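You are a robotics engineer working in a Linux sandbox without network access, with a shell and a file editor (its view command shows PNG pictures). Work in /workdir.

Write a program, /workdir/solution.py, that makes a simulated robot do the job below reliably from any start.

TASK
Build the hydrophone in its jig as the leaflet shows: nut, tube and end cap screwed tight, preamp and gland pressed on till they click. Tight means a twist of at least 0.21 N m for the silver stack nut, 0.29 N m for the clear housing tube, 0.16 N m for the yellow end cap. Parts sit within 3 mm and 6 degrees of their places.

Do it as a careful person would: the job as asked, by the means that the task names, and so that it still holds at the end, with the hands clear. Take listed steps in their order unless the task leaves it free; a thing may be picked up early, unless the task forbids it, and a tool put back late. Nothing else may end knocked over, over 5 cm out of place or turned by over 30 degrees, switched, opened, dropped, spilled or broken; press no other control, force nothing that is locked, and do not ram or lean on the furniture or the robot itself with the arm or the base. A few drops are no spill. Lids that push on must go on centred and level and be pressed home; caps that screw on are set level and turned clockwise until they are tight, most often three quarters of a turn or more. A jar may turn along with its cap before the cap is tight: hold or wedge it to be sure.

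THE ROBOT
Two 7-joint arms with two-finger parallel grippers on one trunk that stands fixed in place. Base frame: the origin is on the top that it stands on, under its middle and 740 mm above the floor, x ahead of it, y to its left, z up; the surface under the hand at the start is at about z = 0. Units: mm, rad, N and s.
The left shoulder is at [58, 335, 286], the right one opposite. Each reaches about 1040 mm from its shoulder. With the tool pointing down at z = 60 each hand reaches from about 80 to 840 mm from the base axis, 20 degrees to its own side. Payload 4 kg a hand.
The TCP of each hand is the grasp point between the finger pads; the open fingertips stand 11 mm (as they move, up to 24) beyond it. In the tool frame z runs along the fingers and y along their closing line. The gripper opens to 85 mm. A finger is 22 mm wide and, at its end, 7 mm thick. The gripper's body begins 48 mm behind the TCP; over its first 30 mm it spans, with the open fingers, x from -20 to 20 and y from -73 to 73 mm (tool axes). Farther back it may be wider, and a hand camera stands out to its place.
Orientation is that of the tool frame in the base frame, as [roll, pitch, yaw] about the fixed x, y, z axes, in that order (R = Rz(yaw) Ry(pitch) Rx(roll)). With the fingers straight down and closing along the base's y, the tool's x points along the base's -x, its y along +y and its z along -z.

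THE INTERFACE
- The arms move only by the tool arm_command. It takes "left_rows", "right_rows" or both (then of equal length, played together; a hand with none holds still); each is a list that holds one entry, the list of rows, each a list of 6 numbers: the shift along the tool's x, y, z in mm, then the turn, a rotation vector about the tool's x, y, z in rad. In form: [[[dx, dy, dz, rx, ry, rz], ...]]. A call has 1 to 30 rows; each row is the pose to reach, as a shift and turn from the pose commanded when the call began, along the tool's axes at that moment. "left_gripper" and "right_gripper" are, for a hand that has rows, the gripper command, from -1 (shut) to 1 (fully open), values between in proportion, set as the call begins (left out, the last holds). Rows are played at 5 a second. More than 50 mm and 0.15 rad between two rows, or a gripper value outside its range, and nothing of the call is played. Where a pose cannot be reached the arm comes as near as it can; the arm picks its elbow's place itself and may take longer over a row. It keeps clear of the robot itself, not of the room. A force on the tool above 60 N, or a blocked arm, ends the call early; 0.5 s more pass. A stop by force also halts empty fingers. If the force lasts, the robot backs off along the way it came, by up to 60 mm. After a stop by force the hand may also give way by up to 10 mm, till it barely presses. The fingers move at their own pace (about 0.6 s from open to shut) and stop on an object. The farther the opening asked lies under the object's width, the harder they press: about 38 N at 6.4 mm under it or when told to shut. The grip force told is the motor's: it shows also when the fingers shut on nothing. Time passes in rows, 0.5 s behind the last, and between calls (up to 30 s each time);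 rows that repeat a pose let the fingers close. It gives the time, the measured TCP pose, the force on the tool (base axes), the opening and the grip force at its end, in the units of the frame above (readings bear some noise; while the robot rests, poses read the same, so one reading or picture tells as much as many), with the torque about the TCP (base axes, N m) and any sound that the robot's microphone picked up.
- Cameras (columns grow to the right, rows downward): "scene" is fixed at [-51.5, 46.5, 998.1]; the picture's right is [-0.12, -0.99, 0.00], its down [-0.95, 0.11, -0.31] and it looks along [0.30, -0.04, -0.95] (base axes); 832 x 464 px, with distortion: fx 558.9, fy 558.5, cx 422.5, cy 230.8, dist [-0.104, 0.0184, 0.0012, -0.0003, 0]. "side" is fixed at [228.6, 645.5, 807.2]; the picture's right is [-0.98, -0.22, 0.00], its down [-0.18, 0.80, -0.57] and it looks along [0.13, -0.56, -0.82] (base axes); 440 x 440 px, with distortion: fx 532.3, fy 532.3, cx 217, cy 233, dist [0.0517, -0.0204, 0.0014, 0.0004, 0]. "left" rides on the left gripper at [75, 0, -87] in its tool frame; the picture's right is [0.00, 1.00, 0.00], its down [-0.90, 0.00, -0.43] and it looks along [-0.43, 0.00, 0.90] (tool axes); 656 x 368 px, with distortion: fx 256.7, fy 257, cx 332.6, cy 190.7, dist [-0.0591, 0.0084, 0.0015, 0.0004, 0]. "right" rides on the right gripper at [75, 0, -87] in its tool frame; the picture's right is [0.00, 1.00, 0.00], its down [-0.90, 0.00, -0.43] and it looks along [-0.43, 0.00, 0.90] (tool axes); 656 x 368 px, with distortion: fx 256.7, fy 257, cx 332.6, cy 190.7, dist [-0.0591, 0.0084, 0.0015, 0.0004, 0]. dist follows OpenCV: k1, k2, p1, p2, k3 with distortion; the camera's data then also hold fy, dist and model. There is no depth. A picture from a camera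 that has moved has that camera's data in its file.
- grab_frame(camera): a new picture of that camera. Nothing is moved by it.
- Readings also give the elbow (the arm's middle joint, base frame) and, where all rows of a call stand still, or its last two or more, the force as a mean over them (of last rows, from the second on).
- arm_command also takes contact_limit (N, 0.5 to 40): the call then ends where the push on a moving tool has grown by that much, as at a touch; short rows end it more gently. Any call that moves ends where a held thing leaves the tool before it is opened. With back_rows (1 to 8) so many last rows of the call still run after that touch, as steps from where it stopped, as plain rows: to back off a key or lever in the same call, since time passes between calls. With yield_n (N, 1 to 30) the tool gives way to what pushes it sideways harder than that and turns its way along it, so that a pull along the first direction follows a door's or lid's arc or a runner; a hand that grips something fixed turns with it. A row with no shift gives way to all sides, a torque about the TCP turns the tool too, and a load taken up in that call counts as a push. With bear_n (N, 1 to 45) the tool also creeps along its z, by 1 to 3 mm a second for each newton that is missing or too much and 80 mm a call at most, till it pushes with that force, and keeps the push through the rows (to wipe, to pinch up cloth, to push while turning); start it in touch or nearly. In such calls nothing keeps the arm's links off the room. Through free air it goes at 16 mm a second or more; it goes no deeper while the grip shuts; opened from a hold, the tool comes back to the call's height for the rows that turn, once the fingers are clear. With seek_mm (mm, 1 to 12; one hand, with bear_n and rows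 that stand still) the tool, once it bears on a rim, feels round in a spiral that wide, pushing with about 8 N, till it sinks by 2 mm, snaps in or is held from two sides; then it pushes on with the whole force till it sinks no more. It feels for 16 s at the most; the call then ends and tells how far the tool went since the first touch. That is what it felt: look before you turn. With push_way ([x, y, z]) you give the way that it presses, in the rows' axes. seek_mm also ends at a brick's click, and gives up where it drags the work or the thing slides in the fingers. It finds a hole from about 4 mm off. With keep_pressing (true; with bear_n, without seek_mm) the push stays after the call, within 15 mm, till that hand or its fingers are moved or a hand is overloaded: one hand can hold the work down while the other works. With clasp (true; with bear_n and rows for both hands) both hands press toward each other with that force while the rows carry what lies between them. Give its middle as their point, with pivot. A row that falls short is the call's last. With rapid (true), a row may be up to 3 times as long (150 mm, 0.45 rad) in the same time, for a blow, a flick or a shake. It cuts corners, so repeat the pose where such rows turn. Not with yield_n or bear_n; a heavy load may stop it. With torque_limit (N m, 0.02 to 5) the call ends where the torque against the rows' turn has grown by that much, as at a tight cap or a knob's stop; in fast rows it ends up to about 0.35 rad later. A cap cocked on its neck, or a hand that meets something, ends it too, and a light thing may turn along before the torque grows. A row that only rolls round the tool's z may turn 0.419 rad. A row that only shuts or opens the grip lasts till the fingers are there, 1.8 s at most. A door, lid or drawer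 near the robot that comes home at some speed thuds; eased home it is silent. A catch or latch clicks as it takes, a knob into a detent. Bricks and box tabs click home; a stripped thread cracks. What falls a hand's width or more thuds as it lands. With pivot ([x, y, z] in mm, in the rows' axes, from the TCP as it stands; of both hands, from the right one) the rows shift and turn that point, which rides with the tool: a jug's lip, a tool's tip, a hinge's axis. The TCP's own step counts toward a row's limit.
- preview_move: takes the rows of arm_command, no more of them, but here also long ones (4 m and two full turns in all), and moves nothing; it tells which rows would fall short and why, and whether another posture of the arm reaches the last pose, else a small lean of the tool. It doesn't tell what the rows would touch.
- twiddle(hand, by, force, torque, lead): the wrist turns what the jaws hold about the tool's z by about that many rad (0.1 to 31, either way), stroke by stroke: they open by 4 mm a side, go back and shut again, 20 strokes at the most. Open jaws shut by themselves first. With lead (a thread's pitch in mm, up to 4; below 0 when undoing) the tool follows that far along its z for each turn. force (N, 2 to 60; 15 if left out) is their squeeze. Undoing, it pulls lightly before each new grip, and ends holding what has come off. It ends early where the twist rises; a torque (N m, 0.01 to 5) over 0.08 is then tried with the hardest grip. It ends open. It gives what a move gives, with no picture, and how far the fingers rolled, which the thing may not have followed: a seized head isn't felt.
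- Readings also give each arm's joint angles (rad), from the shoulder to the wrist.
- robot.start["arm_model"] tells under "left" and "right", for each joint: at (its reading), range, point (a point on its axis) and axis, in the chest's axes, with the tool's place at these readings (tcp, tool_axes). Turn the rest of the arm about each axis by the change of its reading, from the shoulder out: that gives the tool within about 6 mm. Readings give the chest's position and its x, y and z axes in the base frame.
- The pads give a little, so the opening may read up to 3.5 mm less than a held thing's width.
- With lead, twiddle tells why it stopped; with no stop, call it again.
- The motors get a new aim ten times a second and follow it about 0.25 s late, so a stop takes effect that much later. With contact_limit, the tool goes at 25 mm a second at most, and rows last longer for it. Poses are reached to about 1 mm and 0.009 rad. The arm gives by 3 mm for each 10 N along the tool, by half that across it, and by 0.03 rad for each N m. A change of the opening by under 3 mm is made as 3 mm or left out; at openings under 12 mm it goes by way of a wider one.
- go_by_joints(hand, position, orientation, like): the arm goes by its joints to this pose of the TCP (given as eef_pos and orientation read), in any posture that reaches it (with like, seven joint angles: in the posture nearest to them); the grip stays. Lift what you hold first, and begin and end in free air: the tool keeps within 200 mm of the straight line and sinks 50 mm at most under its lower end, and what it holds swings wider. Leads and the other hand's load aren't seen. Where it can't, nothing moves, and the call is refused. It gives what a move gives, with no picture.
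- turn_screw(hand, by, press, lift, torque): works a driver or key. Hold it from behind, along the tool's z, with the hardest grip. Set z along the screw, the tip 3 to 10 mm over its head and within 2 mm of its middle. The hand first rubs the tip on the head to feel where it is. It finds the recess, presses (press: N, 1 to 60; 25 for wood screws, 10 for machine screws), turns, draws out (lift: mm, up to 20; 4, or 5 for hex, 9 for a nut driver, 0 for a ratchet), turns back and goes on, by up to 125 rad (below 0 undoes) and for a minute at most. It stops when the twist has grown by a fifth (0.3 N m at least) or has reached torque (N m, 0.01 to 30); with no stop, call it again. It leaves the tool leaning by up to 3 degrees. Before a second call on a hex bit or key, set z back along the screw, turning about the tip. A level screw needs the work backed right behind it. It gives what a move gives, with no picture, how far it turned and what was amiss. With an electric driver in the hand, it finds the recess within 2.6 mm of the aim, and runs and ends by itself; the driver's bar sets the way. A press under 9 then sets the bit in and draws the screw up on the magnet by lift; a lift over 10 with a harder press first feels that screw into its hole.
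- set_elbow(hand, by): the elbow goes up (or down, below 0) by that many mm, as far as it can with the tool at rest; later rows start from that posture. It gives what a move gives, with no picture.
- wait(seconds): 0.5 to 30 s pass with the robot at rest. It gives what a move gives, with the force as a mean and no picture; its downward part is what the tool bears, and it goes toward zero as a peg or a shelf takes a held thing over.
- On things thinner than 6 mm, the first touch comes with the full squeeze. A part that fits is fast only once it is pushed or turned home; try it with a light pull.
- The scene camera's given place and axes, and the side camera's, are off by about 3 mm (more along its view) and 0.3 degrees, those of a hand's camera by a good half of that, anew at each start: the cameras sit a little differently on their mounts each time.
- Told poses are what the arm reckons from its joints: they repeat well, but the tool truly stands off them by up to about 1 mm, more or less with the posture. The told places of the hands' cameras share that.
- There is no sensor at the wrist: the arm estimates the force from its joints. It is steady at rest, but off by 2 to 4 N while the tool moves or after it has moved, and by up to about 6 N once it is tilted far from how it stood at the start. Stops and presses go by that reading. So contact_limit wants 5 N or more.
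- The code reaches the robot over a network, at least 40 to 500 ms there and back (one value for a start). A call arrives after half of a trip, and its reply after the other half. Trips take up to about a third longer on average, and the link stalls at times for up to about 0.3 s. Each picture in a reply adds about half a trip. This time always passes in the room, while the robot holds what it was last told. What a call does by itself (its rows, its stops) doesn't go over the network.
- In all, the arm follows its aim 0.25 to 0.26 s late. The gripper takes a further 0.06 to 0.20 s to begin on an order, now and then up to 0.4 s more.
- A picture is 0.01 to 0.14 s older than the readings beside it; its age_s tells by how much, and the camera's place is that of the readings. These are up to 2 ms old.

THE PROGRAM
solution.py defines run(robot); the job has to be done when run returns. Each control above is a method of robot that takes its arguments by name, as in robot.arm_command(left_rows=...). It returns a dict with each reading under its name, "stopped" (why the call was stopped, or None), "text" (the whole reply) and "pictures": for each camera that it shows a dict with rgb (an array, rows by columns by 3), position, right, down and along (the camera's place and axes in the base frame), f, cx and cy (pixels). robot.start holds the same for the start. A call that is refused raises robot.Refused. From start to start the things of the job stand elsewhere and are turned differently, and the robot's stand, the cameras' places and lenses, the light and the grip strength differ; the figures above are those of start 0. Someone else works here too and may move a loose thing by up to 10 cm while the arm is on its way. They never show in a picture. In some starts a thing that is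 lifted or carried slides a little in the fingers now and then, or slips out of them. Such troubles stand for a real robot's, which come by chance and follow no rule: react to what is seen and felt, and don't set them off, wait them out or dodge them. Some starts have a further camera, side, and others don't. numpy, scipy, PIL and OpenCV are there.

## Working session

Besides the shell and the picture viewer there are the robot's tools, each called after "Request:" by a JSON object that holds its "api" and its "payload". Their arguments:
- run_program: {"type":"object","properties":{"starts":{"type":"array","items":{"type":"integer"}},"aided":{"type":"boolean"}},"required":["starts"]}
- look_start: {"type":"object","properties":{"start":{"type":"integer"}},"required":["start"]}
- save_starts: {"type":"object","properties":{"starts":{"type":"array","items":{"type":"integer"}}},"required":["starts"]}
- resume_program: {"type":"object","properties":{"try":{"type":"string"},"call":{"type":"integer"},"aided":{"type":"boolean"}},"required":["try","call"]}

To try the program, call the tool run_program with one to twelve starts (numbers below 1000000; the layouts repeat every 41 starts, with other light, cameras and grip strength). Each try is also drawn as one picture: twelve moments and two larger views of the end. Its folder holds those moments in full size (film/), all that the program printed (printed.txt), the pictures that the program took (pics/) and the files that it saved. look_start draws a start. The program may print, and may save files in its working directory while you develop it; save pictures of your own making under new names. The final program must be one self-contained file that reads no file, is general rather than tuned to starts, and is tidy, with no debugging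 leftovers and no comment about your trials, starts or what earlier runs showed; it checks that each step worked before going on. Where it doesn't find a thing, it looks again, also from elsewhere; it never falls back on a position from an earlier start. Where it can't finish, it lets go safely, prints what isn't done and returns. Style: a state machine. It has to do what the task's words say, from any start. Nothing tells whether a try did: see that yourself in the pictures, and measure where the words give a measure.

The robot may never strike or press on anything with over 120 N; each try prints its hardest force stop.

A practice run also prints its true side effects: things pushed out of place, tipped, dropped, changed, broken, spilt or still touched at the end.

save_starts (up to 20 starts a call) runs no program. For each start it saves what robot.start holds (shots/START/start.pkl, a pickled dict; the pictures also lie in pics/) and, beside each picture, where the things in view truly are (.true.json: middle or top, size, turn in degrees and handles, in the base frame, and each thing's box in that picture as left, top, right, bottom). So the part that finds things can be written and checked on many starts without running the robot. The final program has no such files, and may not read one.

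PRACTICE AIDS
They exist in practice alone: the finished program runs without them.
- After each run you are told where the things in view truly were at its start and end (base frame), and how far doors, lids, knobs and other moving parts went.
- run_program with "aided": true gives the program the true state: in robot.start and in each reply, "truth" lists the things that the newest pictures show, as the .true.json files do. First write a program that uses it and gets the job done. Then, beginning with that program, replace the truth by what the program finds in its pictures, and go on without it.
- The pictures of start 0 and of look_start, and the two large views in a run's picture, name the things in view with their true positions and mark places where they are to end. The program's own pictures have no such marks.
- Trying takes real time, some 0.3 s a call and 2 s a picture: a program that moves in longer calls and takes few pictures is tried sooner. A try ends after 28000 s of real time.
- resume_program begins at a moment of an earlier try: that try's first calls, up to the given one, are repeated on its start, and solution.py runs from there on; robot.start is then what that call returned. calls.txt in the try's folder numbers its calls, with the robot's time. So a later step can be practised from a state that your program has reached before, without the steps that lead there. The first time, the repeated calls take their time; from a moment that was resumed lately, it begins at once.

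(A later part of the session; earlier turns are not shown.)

View /workdir/v/final31.png

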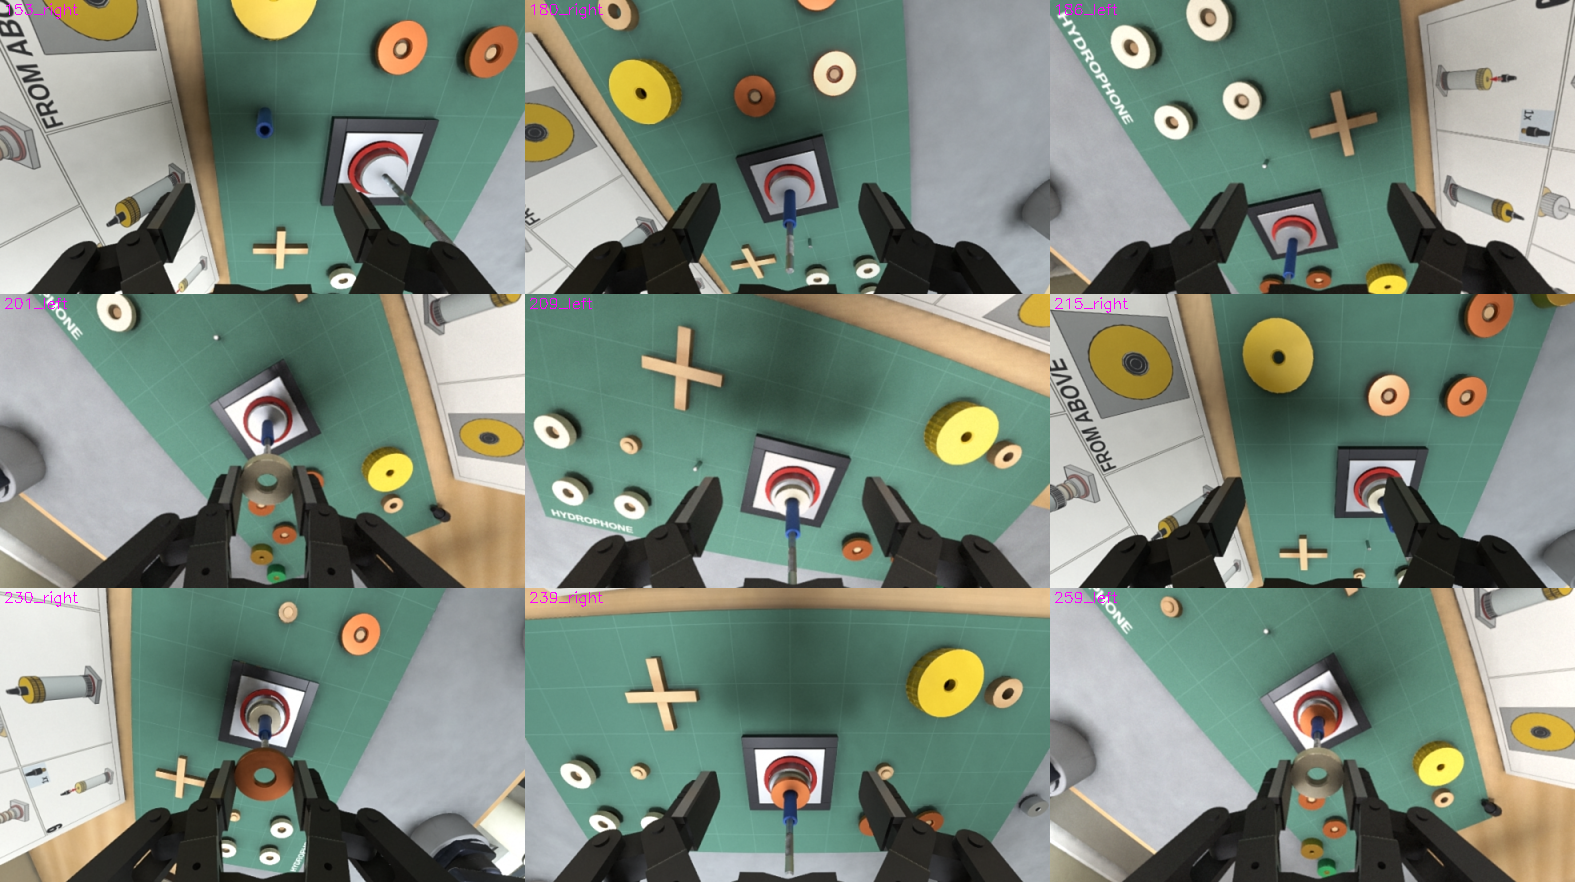

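```bash
cd /workdir; sed -n 1832,2309p solution.py
```

```text
class State(Enum):
    SURVEY = auto()       # find the board, check the cameras, find the parts
    CHOOSE = auto()       # choose the next part
    SEARCH = auto()       # look all over the bench for a part that is missing
    LOOK = auto()         # look at the part from close by
    PICK = auto()         # take it
    RETAKE = auto()       # take it off the work, where it hangs
    STAGE = auto()        # set it down again, to take it in a better way
    FIT = auto()          # bring it over the work
    LOWER = auto()        # put it on
    SCREW = auto()        # turn it till it is tight
    NUDGE = auto()        # push the seal ring off the boss's edge
    PRESS = auto()        # press it home with the fingertips
    CHECK = auto()        # see that it sits in its place
    RECOVER = auto()      # get clear after a trouble
    LEAVE = auto()        # let go and take the hands away
    END = auto()


class Job:
    """The state machine: each state is a method that returns the next state."""

    def __init__(self, robot):
        self.bench = Bench(vec(*robot.start["pictures"]["scene"]["position"]))
        self.hands = Hands(robot, self.bench)
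        self.eyes = Eyes(robot, self.hands.arms, self.bench)
        self.rods = {}                      # the work's axis as each hand sees it
        self.arm = self.hands.arms["left"]
        self.held = None                    # the part in that arm's hand, in the tool frame
        self.grip_width = None              # the fingers' opening on it
        self.tube_first = True              # a lying tube may roll away, so it is stood up before the build
        self.begin_step()

    def begin_step(self):
        self.part = None                    # the part of this step, where it was last known to be
        self.lay = None                     # how to set it down, if it can't go on directly
        self.height = None                  # how high it sits on the work
        self.fast = False                   # it has been screwed tight or pressed home
        self.last_seen = self.bench.jig     # where it was last seen for certain
        self.unsearched = []                # the cameras and places that a search for it has yet to try
        self.leads, self.mistaken = [], []  # what looked like it: not yet looked at, and not borne out
        self.viewpoints, self.tried, self.troubles = [], [], 0

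    @property
    def kind(self):
        return TUBE if self.tube_first else self.bench.step.kind

    def run(self):
        state = State.SURVEY
        while state is not State.END:
            try:
                state = getattr(self, state.name.lower())()
            except (Trouble, ArithmeticError, ValueError, cv2.error) as trouble:
                print(f"{state.name}: {trouble}")
                self.troubles += 1
                state = State.RECOVER if self.troubles < MOST_TROUBLES else State.LEAVE
        left = [step.kind.name for step in STEPS[self.bench.done:]]
        print(f"Not done: {', '.join(left)}." if left else "The hydrophone is built.")

    # ---- finding the part

    def survey(self):
        bench, eyes = self.bench, self.eyes
        for arm in self.hands.arms.values():
            self.hands.unwind(arm)
        camera = eyes.find_bench()
        overview = eyes.grab(camera)
        for self.arm in self.hands.arms.values():
            side = self.arm.side
            views = [eyes.grab(side) for pose in survey_poses(bench, side) if self.hands.travel(self.arm, pose)]
            eyes.mounts[side], rod = calibrate(views, bench.jig, 20)
            if not self.rods:
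                bench.jig = rod
                if camera in eyes.fixed:
                    with suppress(Trouble):
                        eyes.mounts[camera], _ = calibrate([overview], rod, 0.3)
                bench.leaflet = find_leaflet(overview, rod) or bench.leaflet
                bench.loose = bench.on_holders()
                take_stock(bench, [eyes.of_bench(overview)], rod, math.inf)
            take_stock(bench, [eyes.of_bench(view) for view in views[1:-1]], rod, math.inf)
            self.rods[side] = rod
        self.begin_step()
        return State.CHOOSE

    def choose(self):
        if self.bench.done == len(STEPS):
            return State.LEAVE
        parts = [part for part in self.bench.loose if part.kind is self.kind]
        if not parts:
            return State.SEARCH
        parts.sort(key=lambda part: np.linalg.norm(part.at - self.bench.jig))
        self.part = parts[self.troubles // 3 % len(parts)]
        return State.LOOK

    def view(self, target, liked_axes, slant):
        """A picture of the target from a side that has not been tried, by the working hand if it gets there."""
        for self.arm in (self.arm, self.hands.other(self.arm)):
            poses = view_poses(self.bench, self.arm.side, target, liked_axes, slant, self.viewpoints[-3:])
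            for pose in islice(poses, 12):
                if self.hands.travel(self.arm, pose, opening=FULL_OPENING):
                    self.viewpoints.append(pose.to_world(CAMERA_IN_TOOL))
                    return self.eyes.grab(self.arm.side)
        raise Trouble("no hand finds a place to look from")

    def search_view(self, source):
        """A picture by that fixed camera, or by a hand of that place."""
        if isinstance(source, str):
            for self.arm in self.hands.arms.values():
                self.hands.park(self.arm)
            return self.eyes.grab(source)
        self.arm = self.hands.nearest(source)
        return self.view(at_height(source, 80), self.arm.aim.axes, rad(15))

    def is_worth_a_look(self, lead):
        """A lead that was not borne out gets a second look only if it is a clear one."""
        return (is_credible(self.bench, lead) and not any(overlap(lead, known) for known in self.bench.loose)
                and sum(overlap(lead, mistake) for mistake in self.mistaken) <= (lead.belief > SURE))

    def search(self):
        """Looks over the bench, outward from where the part was last seen, till something is much like it."""
        bench = self.bench
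        if not (self.leads or self.unsearched):
            places = bench.jig + flat_grid((-200, -440), (201, 441), 200, 0).reshape(-1, 3)
            self.unsearched = [*self.eyes.fixed, self.last_seen,
                               *sorted(places, key=lambda place: np.linalg.norm(place - self.last_seen))]
        while self.unsearched and not any(lead.belief > SURE for lead in self.leads):
            view = self.eyes.of_bench(self.search_view(self.unsearched.pop(0)))
            view = view.without(part.points() for part in bench.loose)
            for score, part in spot(bench, view, self.kind, bench.jig, math.inf):
                lead = replace(part, belief=score + 0.1 * (np.linalg.norm((part.at - self.last_seen)[:2]) < 120))
                if self.is_worth_a_look(lead):
                    self.leads.append(lead)
        if not self.leads:
            self.mistaken, bench.loose = [], [part for part in bench.loose if part.belief > SURE or part.kind is TUBE]
            raise Trouble(f"the {self.kind.name} is nowhere to be seen")
        *others, self.part = sorted(self.leads, key=lambda lead: lead.belief)
        self.leads = [lead for lead in others if not overlap(lead, self.part)][-4:]
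        bench.loose.append(self.part)
        return State.LOOK

    def look(self):
        kind, place = self.kind, self.part.at
        grasp, _ = next(self.picks(), (None, None))
        self.arm = self.hands.arms[grasp.side] if grasp else self.hands.nearest(place)
        liked_axes = grasp.pose.axes if grasp else self.arm.aim.axes
        views = [self.eyes.of_bench(self.view(place, liked_axes, rad(22))) for _ in range(2)]
        parts = [part for part in take_stock(self.bench, views, place, 135, kind)
                 if part.kind is kind and np.linalg.norm(part.at - place) < 40]
        if not parts:
            self.bench.loose = [part for part in self.bench.loose if part is not self.part]
            self.mistaken.append(self.part)
            raise Trouble(f"the {kind.name} is not where it was seen")
        self.part = min(parts, key=lambda part: np.linalg.norm(part.at - place))
        self.last_seen, self.leads, self.unsearched = self.part.at, [], []
        if self.tube_first and self.part.tilt < rad(10):
            self.tube_first = False
            self.begin_step()
            return State.CHOOSE
        return State.PICK

    # ---- taking it

    def picks(self):
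        """Ways to take the part; those like one that has been tried come last."""
        def is_tried(grasp):
            return any(np.linalg.norm(pose.at - grasp.pose.at) < 12
                       and np.linalg.norm(rotvec_of(pose.axes.T @ grasp.pose.axes)) < rad(25) for pose in self.tried)

        again = []
        for grasp, lay in plan_picks(self.bench, self.part, self.hands.tools()):
            if is_tried(grasp):
                again.append((grasp, lay))
            else:
                yield grasp, lay
        yield from again

    def approach(self, picks):
        """Takes a hand to where it comes in from for the first of the picks that there is a way to."""
        for grasp, self.lay in islice(picks, 12):
            self.arm = arm = self.hands.arms[grasp.side]
            self.tried.append(grasp.pose)
            if self.hands.travel(arm, grasp.hover) and arm.can_follow(spaced([arm.aim, grasp.pose], 20)):
                return grasp
        raise Trouble(f"no hand gets at the {self.kind.name}")

    def take(self, grasp, shift):
        arm, goal = self.arm, grasp.pose.moved(shift)
        arm.run([grasp.hover.moved(shift)], opening=grasp.pinch.opening)
        if arm.feel(goal, 5):
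            if np.linalg.norm(arm.pose.at - goal.at) > 3:
                raise Trouble(f"the hand met something on its way to the {self.kind.name}")
            arm.run([arm.aim.moved(UP * 0.7)])
        miss = arm.pose.to_local(goal.at) * vec(1, 0, 1)
        arm.grip(0)
        if not is_gripped(arm.width, grasp.pinch.width):
            arm.grip(grasp.pinch.opening)
            raise Trouble(f"the fingers did not get the {self.kind.name}")
        self.held, self.grip_width = replace(grasp.held, at=grasp.held.at + miss), arm.width

    def pick(self):
        grasp = self.approach(self.picks())
        found = find_again(self.eyes.of_bench(self.eyes.grab(self.arm.side)), grasp.pinch.part)
        if found is None:
            raise Trouble(f"the {self.kind.name} has moved")
        self.take(grasp, (found.at - grasp.pinch.part.at) * vec(1, 1, 0))
        self.bench.loose.remove(self.part)
        self.hands.rise(self.arm, self.held, 16)
        if self.tube_first:
            self.lay = self.lay or Lay.UPRIGHT
        return State.STAGE if self.lay else State.FIT

    def retake(self):
        """Takes a part that hangs on the work, turns it level, and draws it off."""
        part, seen_on = self.part, self.rods[self.arm.side]
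        grasp = self.approach(plan_picks(replace(self.bench, put_on=False), part, self.hands.tools(), regrasps=0))
        rod = self.rods[self.arm.side]
        self.take(grasp, rod - seen_on)
        self.bench.put_on = False
        self.arm.feel(holding(self.held, self.arm.aim.axes, rod + UP * (part.at[2] + 8), UP), 2)
        self.hands.rise(self.arm, self.held, 8)
        return State.FIT

    def reach(self, poses, opening=None):
        """Takes the hand to the first of the poses that there is a way to; None if there is no such pose."""
        return next((pose for pose in poses if self.hands.travel(self.arm, pose, self.held, opening)), None)

    def check_grip(self):
        if not is_gripped(self.arm.width, self.grip_width):
            raise Trouble(f"the {self.kind.name} has slipped out of the fingers")

    def see_held(self):
        """Looks how the part sits in the hand; returns the picture, with the part marked as hiding things."""
        self.check_grip()
        view = self.eyes.grab(self.arm.side)
        self.held = find_held(view, self.arm.pose, self.held)
        return view.without([self.held.carried_to(self.arm.pose).points()])

    def let_go(self):
        self.part, self.held = self.held.carried_to(self.arm.pose), None
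        self.last_seen = self.part.at
        self.arm.grip(self.grip_width + self.part.kind.opening - self.part.kind.width)

    def feel_for_floor(self):
        """Lowers the hand till it or its part touches something; returns how far over the floor that is."""
        def gap():
            points = self.arm.pose.to_world(np.vstack([finger_points(round(self.grip_width)), self.held.points()]))
            return (points[:, 2] - self.bench.floor(points)).min()

        if not self.arm.feel(self.arm.aim.moved(-UP * (gap() - 10)), 5):
            self.arm.feel(self.arm.aim.moved(-UP * 15), 2)
        return gap()

    def stage(self):
        bench, arm = self.bench, self.arm
        request = bench, self.part, arm.side, self.held
        poses = chain(useful_set_downs(*request, self.lay, self.hands.tools()) if self.lay is not Lay.ANYHOW else (),
                      *(islice(set_down_poses(*request, lay), 5) for lay in (self.lay, Lay.ANYHOW)))
        pose = self.reach(raised(pose, loaded_hand(self.held), TRAVEL_HEIGHT) for pose in poses)
        if pose:
            planned = self.held.carried_to(pose)
            self.see_held()
            if angle_between(self.held.carried_to(pose).axis, planned.axis) < rad(20):
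                arm.run([holding(self.held, pose.axes, planned.at, planned.axis)])
        if self.feel_for_floor() > 6 and pose:
            bench.felt.append(Cylinder.standing(self.held.carried_to(arm.pose).at, 30, 40))
            raise Trouble(f"the {self.kind.name} met something on its way down")
        self.let_go()
        self.part = bench.laid(self.part)
        bench.loose.append(self.part)
        self.hands.rise(arm)
        self.troubles += 1
        return State.LOOK if self.troubles < MOST_TROUBLES else State.LEAVE

    # ---- putting it on

    def fit(self):
        bench, arm, step = self.bench, self.arm, self.bench.step
        if not self.reach(islice(fit_poses(bench, arm.side, self.held, arm.aim), 8)):
            raise Trouble(f"there is no way to the work with the {step.kind.name}")
        for _ in range(3):
            view = self.see_held()
            slant = math.degrees(angle_between(self.held.axis, -UP))
            if min(abs(slant - allowed) for allowed in step.kind.slants) > 10:
                raise Trouble(f"the {step.kind.name} has swung in the fingers")
            rod = find_rod(view, bench.done, self.rods[arm.side])
            entry = holding(self.held, arm.aim.axes, rod + UP * entry_height(bench, step.kind), UP)
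            correction = np.linalg.norm(entry.at - arm.aim.at)
            arm.run([entry])
            if correction < 4:
                break
        return State.LOWER

    def lower(self):
        arm, step = self.arm, self.bench.step
        self.feel_way_on()
        if step.push:
            self.fast = clicks(arm.press(step.push, 2))
        self.let_go()
        self.height, self.bench.put_on = self.part.at[2], True
        if step.twist:
            return State.SCREW
        self.hands.rise(arm)
        return State.CHECK

    def feel_way_on(self):
        """Feels the held part down onto the work. Where it stops early, the hand looks whether it has only slid
        in the fingers, and else feels round for the way on."""
        arm, step = self.arm, self.bench.step

        def height():
            self.check_grip()
            return self.held.carried_to(arm.pose).at[2]

        lowest = step.rest - 4
        if step.kind.slants == (0,):
            lowest = max(lowest, height() - arm.pose.at[2] + ROD_TOP - PALM + 4)
        for _ in range(4):
            touched = arm.feel(arm.aim.moved(UP * (lowest - height())), 2)
            if height() < step.rest + 3 or not touched:
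                return
            self.see_held()
            if height() < step.rest + 3:
                return
            if step.kind.wall:
                break
            arm.press(7, 1, seek_mm=3)
            if height() < max(lowest, step.rest) + 3:
                return
        raise Trouble(f"the {step.kind.name} does not go on")

    # ---- making it fast

    def over_work(self, height):
        """The hand upright on the work's axis at that height, turned as it is but away from the wrist's stops."""
        roll = self.arm.read("joint angles")[6]
        yaw = yaw_of(self.arm.aim.axes) + SIDES[self.arm.side] * (roll - np.clip(roll, -2, 2))
        return Pose(self.rods[self.arm.side] + UP * height, tool_axes(yaw))

    def screw(self):
        arm, step, kind = self.arm, self.bench.step, self.kind
        if np.linalg.norm((arm.aim.at - self.bench.jig)[:2]) > 10 or arm.aim.axes[2, 2] > -0.95:
            poses = upright_poses(arm.side, self.bench.jig + UP * (self.bench.work_top() + 45), arm.aim)
            if not self.reach(poses[:6], kind.opening):
                raise Trouble("the hand finds no way to the work")
        to_go = (max(self.height - step.home, 0) + 4) / step.pitch * 2 * math.pi
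        while to_go > 0 and not self.fast:
            arm.run([self.over_work(self.height + kind.hold[0] + tip_reach(kind.width))], 10, kind.opening)
            arm.raise_elbow()
            reply = arm.call("twiddle", hand=arm.side, by=8, force=15, lead=step.pitch,
                             torque=TWIST_MARGIN * step.twist)
            arm.aim = arm.pose
            rolled = reply["fingers rolled"]
            to_go -= max(rolled, 1)
            self.height = max(self.height - rolled * step.pitch / (2 * math.pi), step.home)
            self.fast = "torque asked for" in (reply["stopped"] or "") and rolled < 1.5
        arm.run([self.over_work(arm.aim.at[2])], 10, kind.opening)
        self.hands.rise(arm)
        return State.CHECK

    def hover_over(self, opening, height, rank=lambda pose: 0):
        """Takes a hand over the work, to put its fingertips down on the axis at that height; returns that pose."""
        options = [(arm, pose) for arm in (self.arm, self.hands.other(self.arm))
                   for pose in touch_poses(self.bench, arm.side, arm.aim, opening, height)]
        top = max(self.bench.work_top(), self.height + self.kind.half)
        for self.arm, pose in sorted(options, key=lambda option: rank(option[1]))[:12]:
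            pose = pose.moved(self.rods[self.arm.side] - self.bench.jig)
            if self.hands.travel(self.arm, raised(pose, hand_envelope(), top + 12), opening=opening):
                return pose
        raise Trouble("no hand finds a way to the work")

    def nudge(self):
        """Brings a finger down beside the ring's low side, and pushes that to the boss."""
        aside = (self.part.at - self.rods[self.arm.side]) * vec(1, 1, 0)
        pose = self.hover_over(FULL_OPENING, PLATE_TOP + 1.5, lambda pose: -abs(pose.axes[:, 1] @ self.part.axis))
        arm = self.arm
        outward = pose.axes[:, 1] * np.sign(pose.axes[:, 1] @ self.part.axis)
        stroke_length = outward @ aside + 6
        beside = outward * (self.kind.radius + stroke_length - FULL_OPENING / 2)
        arm.run([arm.aim.moved(beside)])
        if arm.feel(pose.moved(beside), 3):
            arm.run([arm.aim.moved(UP * 1.5)])
        arm.feel(arm.aim.moved(-outward * stroke_length), 1)
        arm.run([arm.aim.moved(outward * 4)])
        self.hands.rise(arm)
        return State.PRESS

    def press(self):
        """Presses with the fingertips shut on a top, or on both sides of a ring."""
        step, kind = self.bench.step, self.kind
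        pose = self.hover_over(0 if step.push else max(2 * kind.radius - 10, 9), step.home + kind.half - 3)
        self.arm.feel(pose, 3)
        self.arm.press(1.35 * step.push or 8, 3)
        self.fast = True
        self.hands.rise(self.arm)
        return State.CHECK

    def see_on_work(self):
        """The part as it sits on the work; None if neither hand's camera finds it there from two sides."""
        bench = self.bench
        for self.arm, _ in product((self.arm, self.hands.other(self.arm)), range(2)):
            view = self.view(bench.jig + UP * bench.step.home, self.arm.aim.axes, rad(42))
            part = find_on_work(view, bench.done, self.rods[self.arm.side])
            if part is not None:
                return part
        return None

    def check(self):
        bench, step = self.bench, self.bench.step
        part = self.see_on_work()
        if part is None:
            bench.put_on = self.fast = False
            raise Trouble(f"the {step.kind.name} is not on the work")
        self.part, self.height = part, max(part.at[2], step.home)
        home = -1.5 * SEATED < part.at[2] - step.home < SEATED and part.tilt < rad(5)
        if home and (self.fast or not (step.twist or step.push)):
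            bench.done, bench.put_on = bench.done + 1, False
            self.begin_step()
            return State.CHOOSE
        hangs = not self.fast and (self.height > max(step.rest + SEATED, 66) or part.tilt > rad(10))
        self.fast = False
        self.troubles += 1
        if self.troubles >= MOST_TROUBLES:
            raise Trouble(f"the {step.kind.name} is not fast in its place")
        if step.kind is SEAL:
            return State.NUDGE if part.tilt > rad(10) else State.PRESS
        return State.RETAKE if hangs else State.SCREW if step.twist else State.PRESS

    # ---- getting clear

    def notice_drop(self):
        """Whether the part has slipped out. If so the fingers open, for they may have shut on something else."""
        self.arm.aim = self.arm.pose
        if not self.held:
            return False
        self.arm.grip(0)
        if is_gripped(self.arm.width, self.grip_width):
            return False
        self.let_go()
        self.bench.put_on = not self.tube_first and self.bench.is_on_work(self.part)
        return True

    def recover(self):
        arm, bench = self.arm, self.bench
        dropped = self.notice_drop()
        if len(self.rods) < len(SIDES):
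            self.rods = {}
            return State.SURVEY
        self.hands.rise(arm, self.held)
        if self.held:
            self.lay = Lay.UPRIGHT if self.kind.stands else Lay.LYING
            return State.STAGE
        if self.tube_first and self.troubles > MOST_TROUBLES / 2:
            self.tube_first = False
            self.begin_step()
            return State.CHOOSE
        return State.CHECK if bench.put_on else State.SEARCH if dropped else State.CHOOSE

    def leave(self):
        with suppress(Trouble):
            self.notice_drop()
        if self.held:
            with suppress(Trouble):
                self.lay = Lay.ANYHOW
                self.hands.rise(self.arm, self.held)
                self.stage()
        if self.held:
            with suppress(Trouble):
                self.feel_for_floor()
            self.let_go()
        for arm in (self.arm, self.hands.other(self.arm)) if self.bench.leaflet else ():
            with suppress(Trouble):
                self.hands.rise(arm)
                self.hands.park(arm)
        return State.END


def run(robot):
    Job(robot).run()
```

View /workdir/runs/043_start33/film.png

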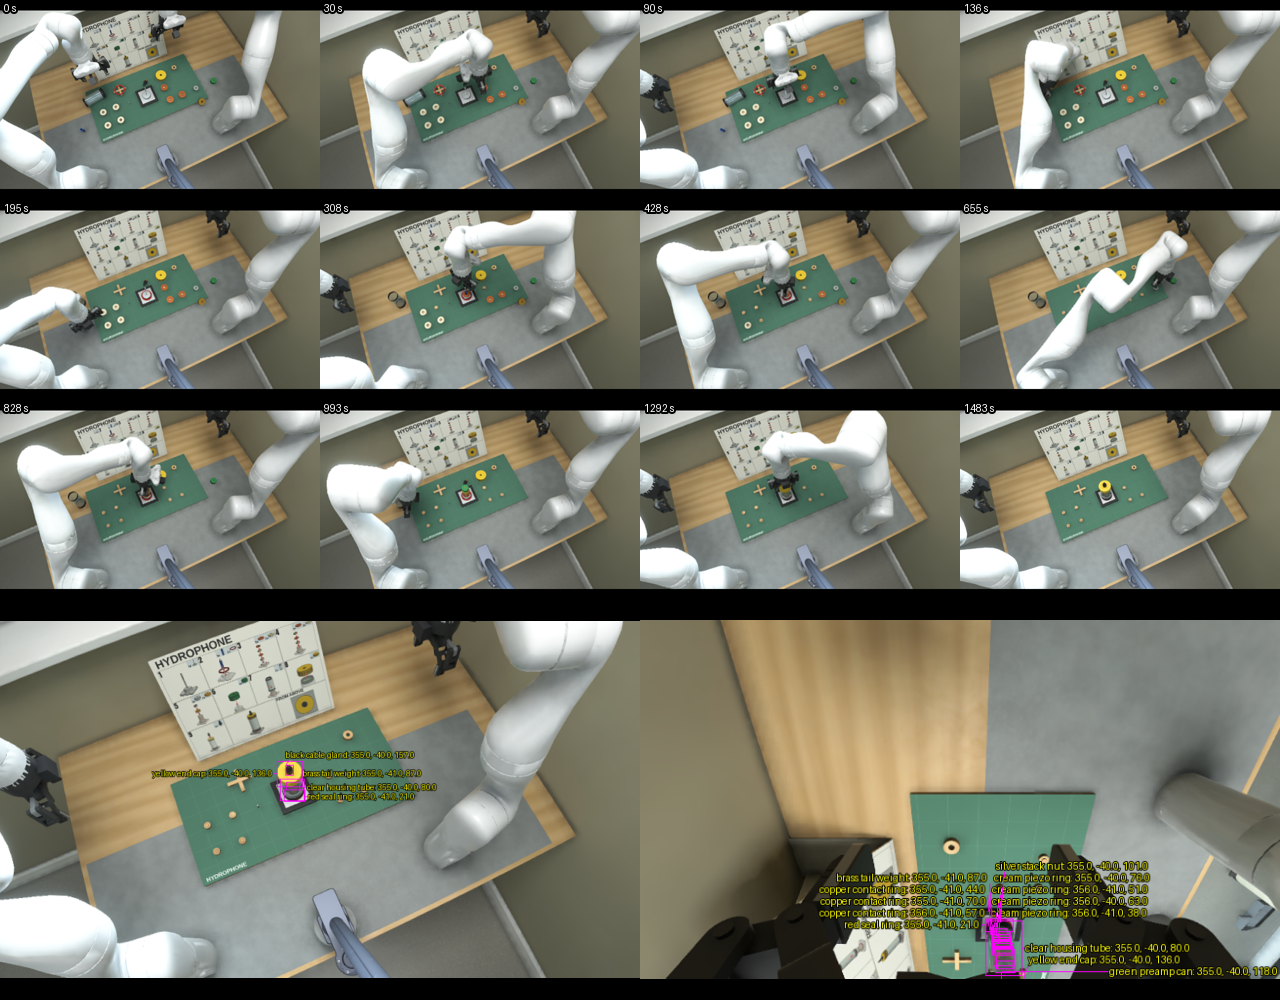

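```bash
cd /workdir; for s in 30 31 32 33 34 35 36 37 38 39 40; do cmp solution.py runs/043_start$s/solution.py && echo -n "$s:same "; done; echo; grep -n -A22 "^STEPS" solution.py; grep -n -B1 -A12 "^class Step" solution.py; grep -n "TWIST_MARGIN\|^SEATED" solution.py; echo ---; grep -n -i "open(\|pickle\|imwrite\|imread\|truth\|start [0-9]\|trial\|TODO\|debug\|/workdir" solution.py; grep -n "print(" solution.py; python -m py_compile solution.py && echo compiles
```

```text
30:same 31:same 32:same 33:same 34:same 35:same 36:same 37:same 38:same 39:same 40:same 
560:STEPS = (Step(SEAL, 41, 21.5), Step(SLEEVE, 56.5, 56.5),
561-         *(Step(kind, z, z) for kind, z in zip((PIEZO, COPPER) * 4, np.arange(38, 78, 6.5))),
562-         Step(WEIGHT, 87.5, 87.2), Step(NUT, 108, 101.4, twist=0.21, pitch=1.0), Step(PREAMP, 128, 117.7, push=20),
563-         Step(TUBE, 84.4, 80, twist=0.29, pitch=1.5), Step(CAP, 140.6, 136, twist=0.16, pitch=1.5),
564-         Step(GLAND, 163, 157.2, push=24))
565-
566-
567-@dataclass(frozen=True, eq=False)
568-class Part:
569-    kind: Kind
570-    at: np.ndarray
571-    axis: np.ndarray
572-    belief: float = 1.0         # how well it has matched the pictures so far
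573-
574-    @property
575-    def tilt(self):
576-        return angle_between(self.axis, UP)
577-
578-    @cached_property
579-    def pose(self):
580-        return Pose(self.at, turn(across(self.axis) * self.tilt))
581-
582-    @property
549-@dataclass(frozen=True)
550:class Step:
551-    """One part of the build. Heights are those of the part's middle over the bench."""
552-    kind: Kind
553-    rest: float                 # how far down the hand can put it
554-    home: float                 # where it ends
555-    twist: float = 0.0          # the least twist that makes it tight (N m)
556-    pitch: float = 0.0
557-    push: float = 0.0           # the force that makes it click (N)
558-
559-
560-STEPS = (Step(SEAL, 41, 21.5), Step(SLEEVE, 56.5, 56.5),
561-         *(Step(kind, z, z) for kind, z in zip((PIEZO, COPPER) * 4, np.arange(38, 78, 6.5))),
562-         Step(WEIGHT, 87.5, 87.2), Step(NUT, 108, 101.4, twist=0.21, pitch=1.0), Step(PREAMP, 128, 117.7, push=20),
1827:TWIST_MARGIN = 1.65       # screwed parts are tightened to this many times their least twist
1828:SEATED = 2.0              # a part within this distance of its height is home
2181:                             torque=TWIST_MARGIN * step.twist)
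---
1885:                print(f"{state.name}: {trouble}")
1889:        print(f"Not done: {', '.join(left)}." if left else "The hydrophone is built.")
compiles
```

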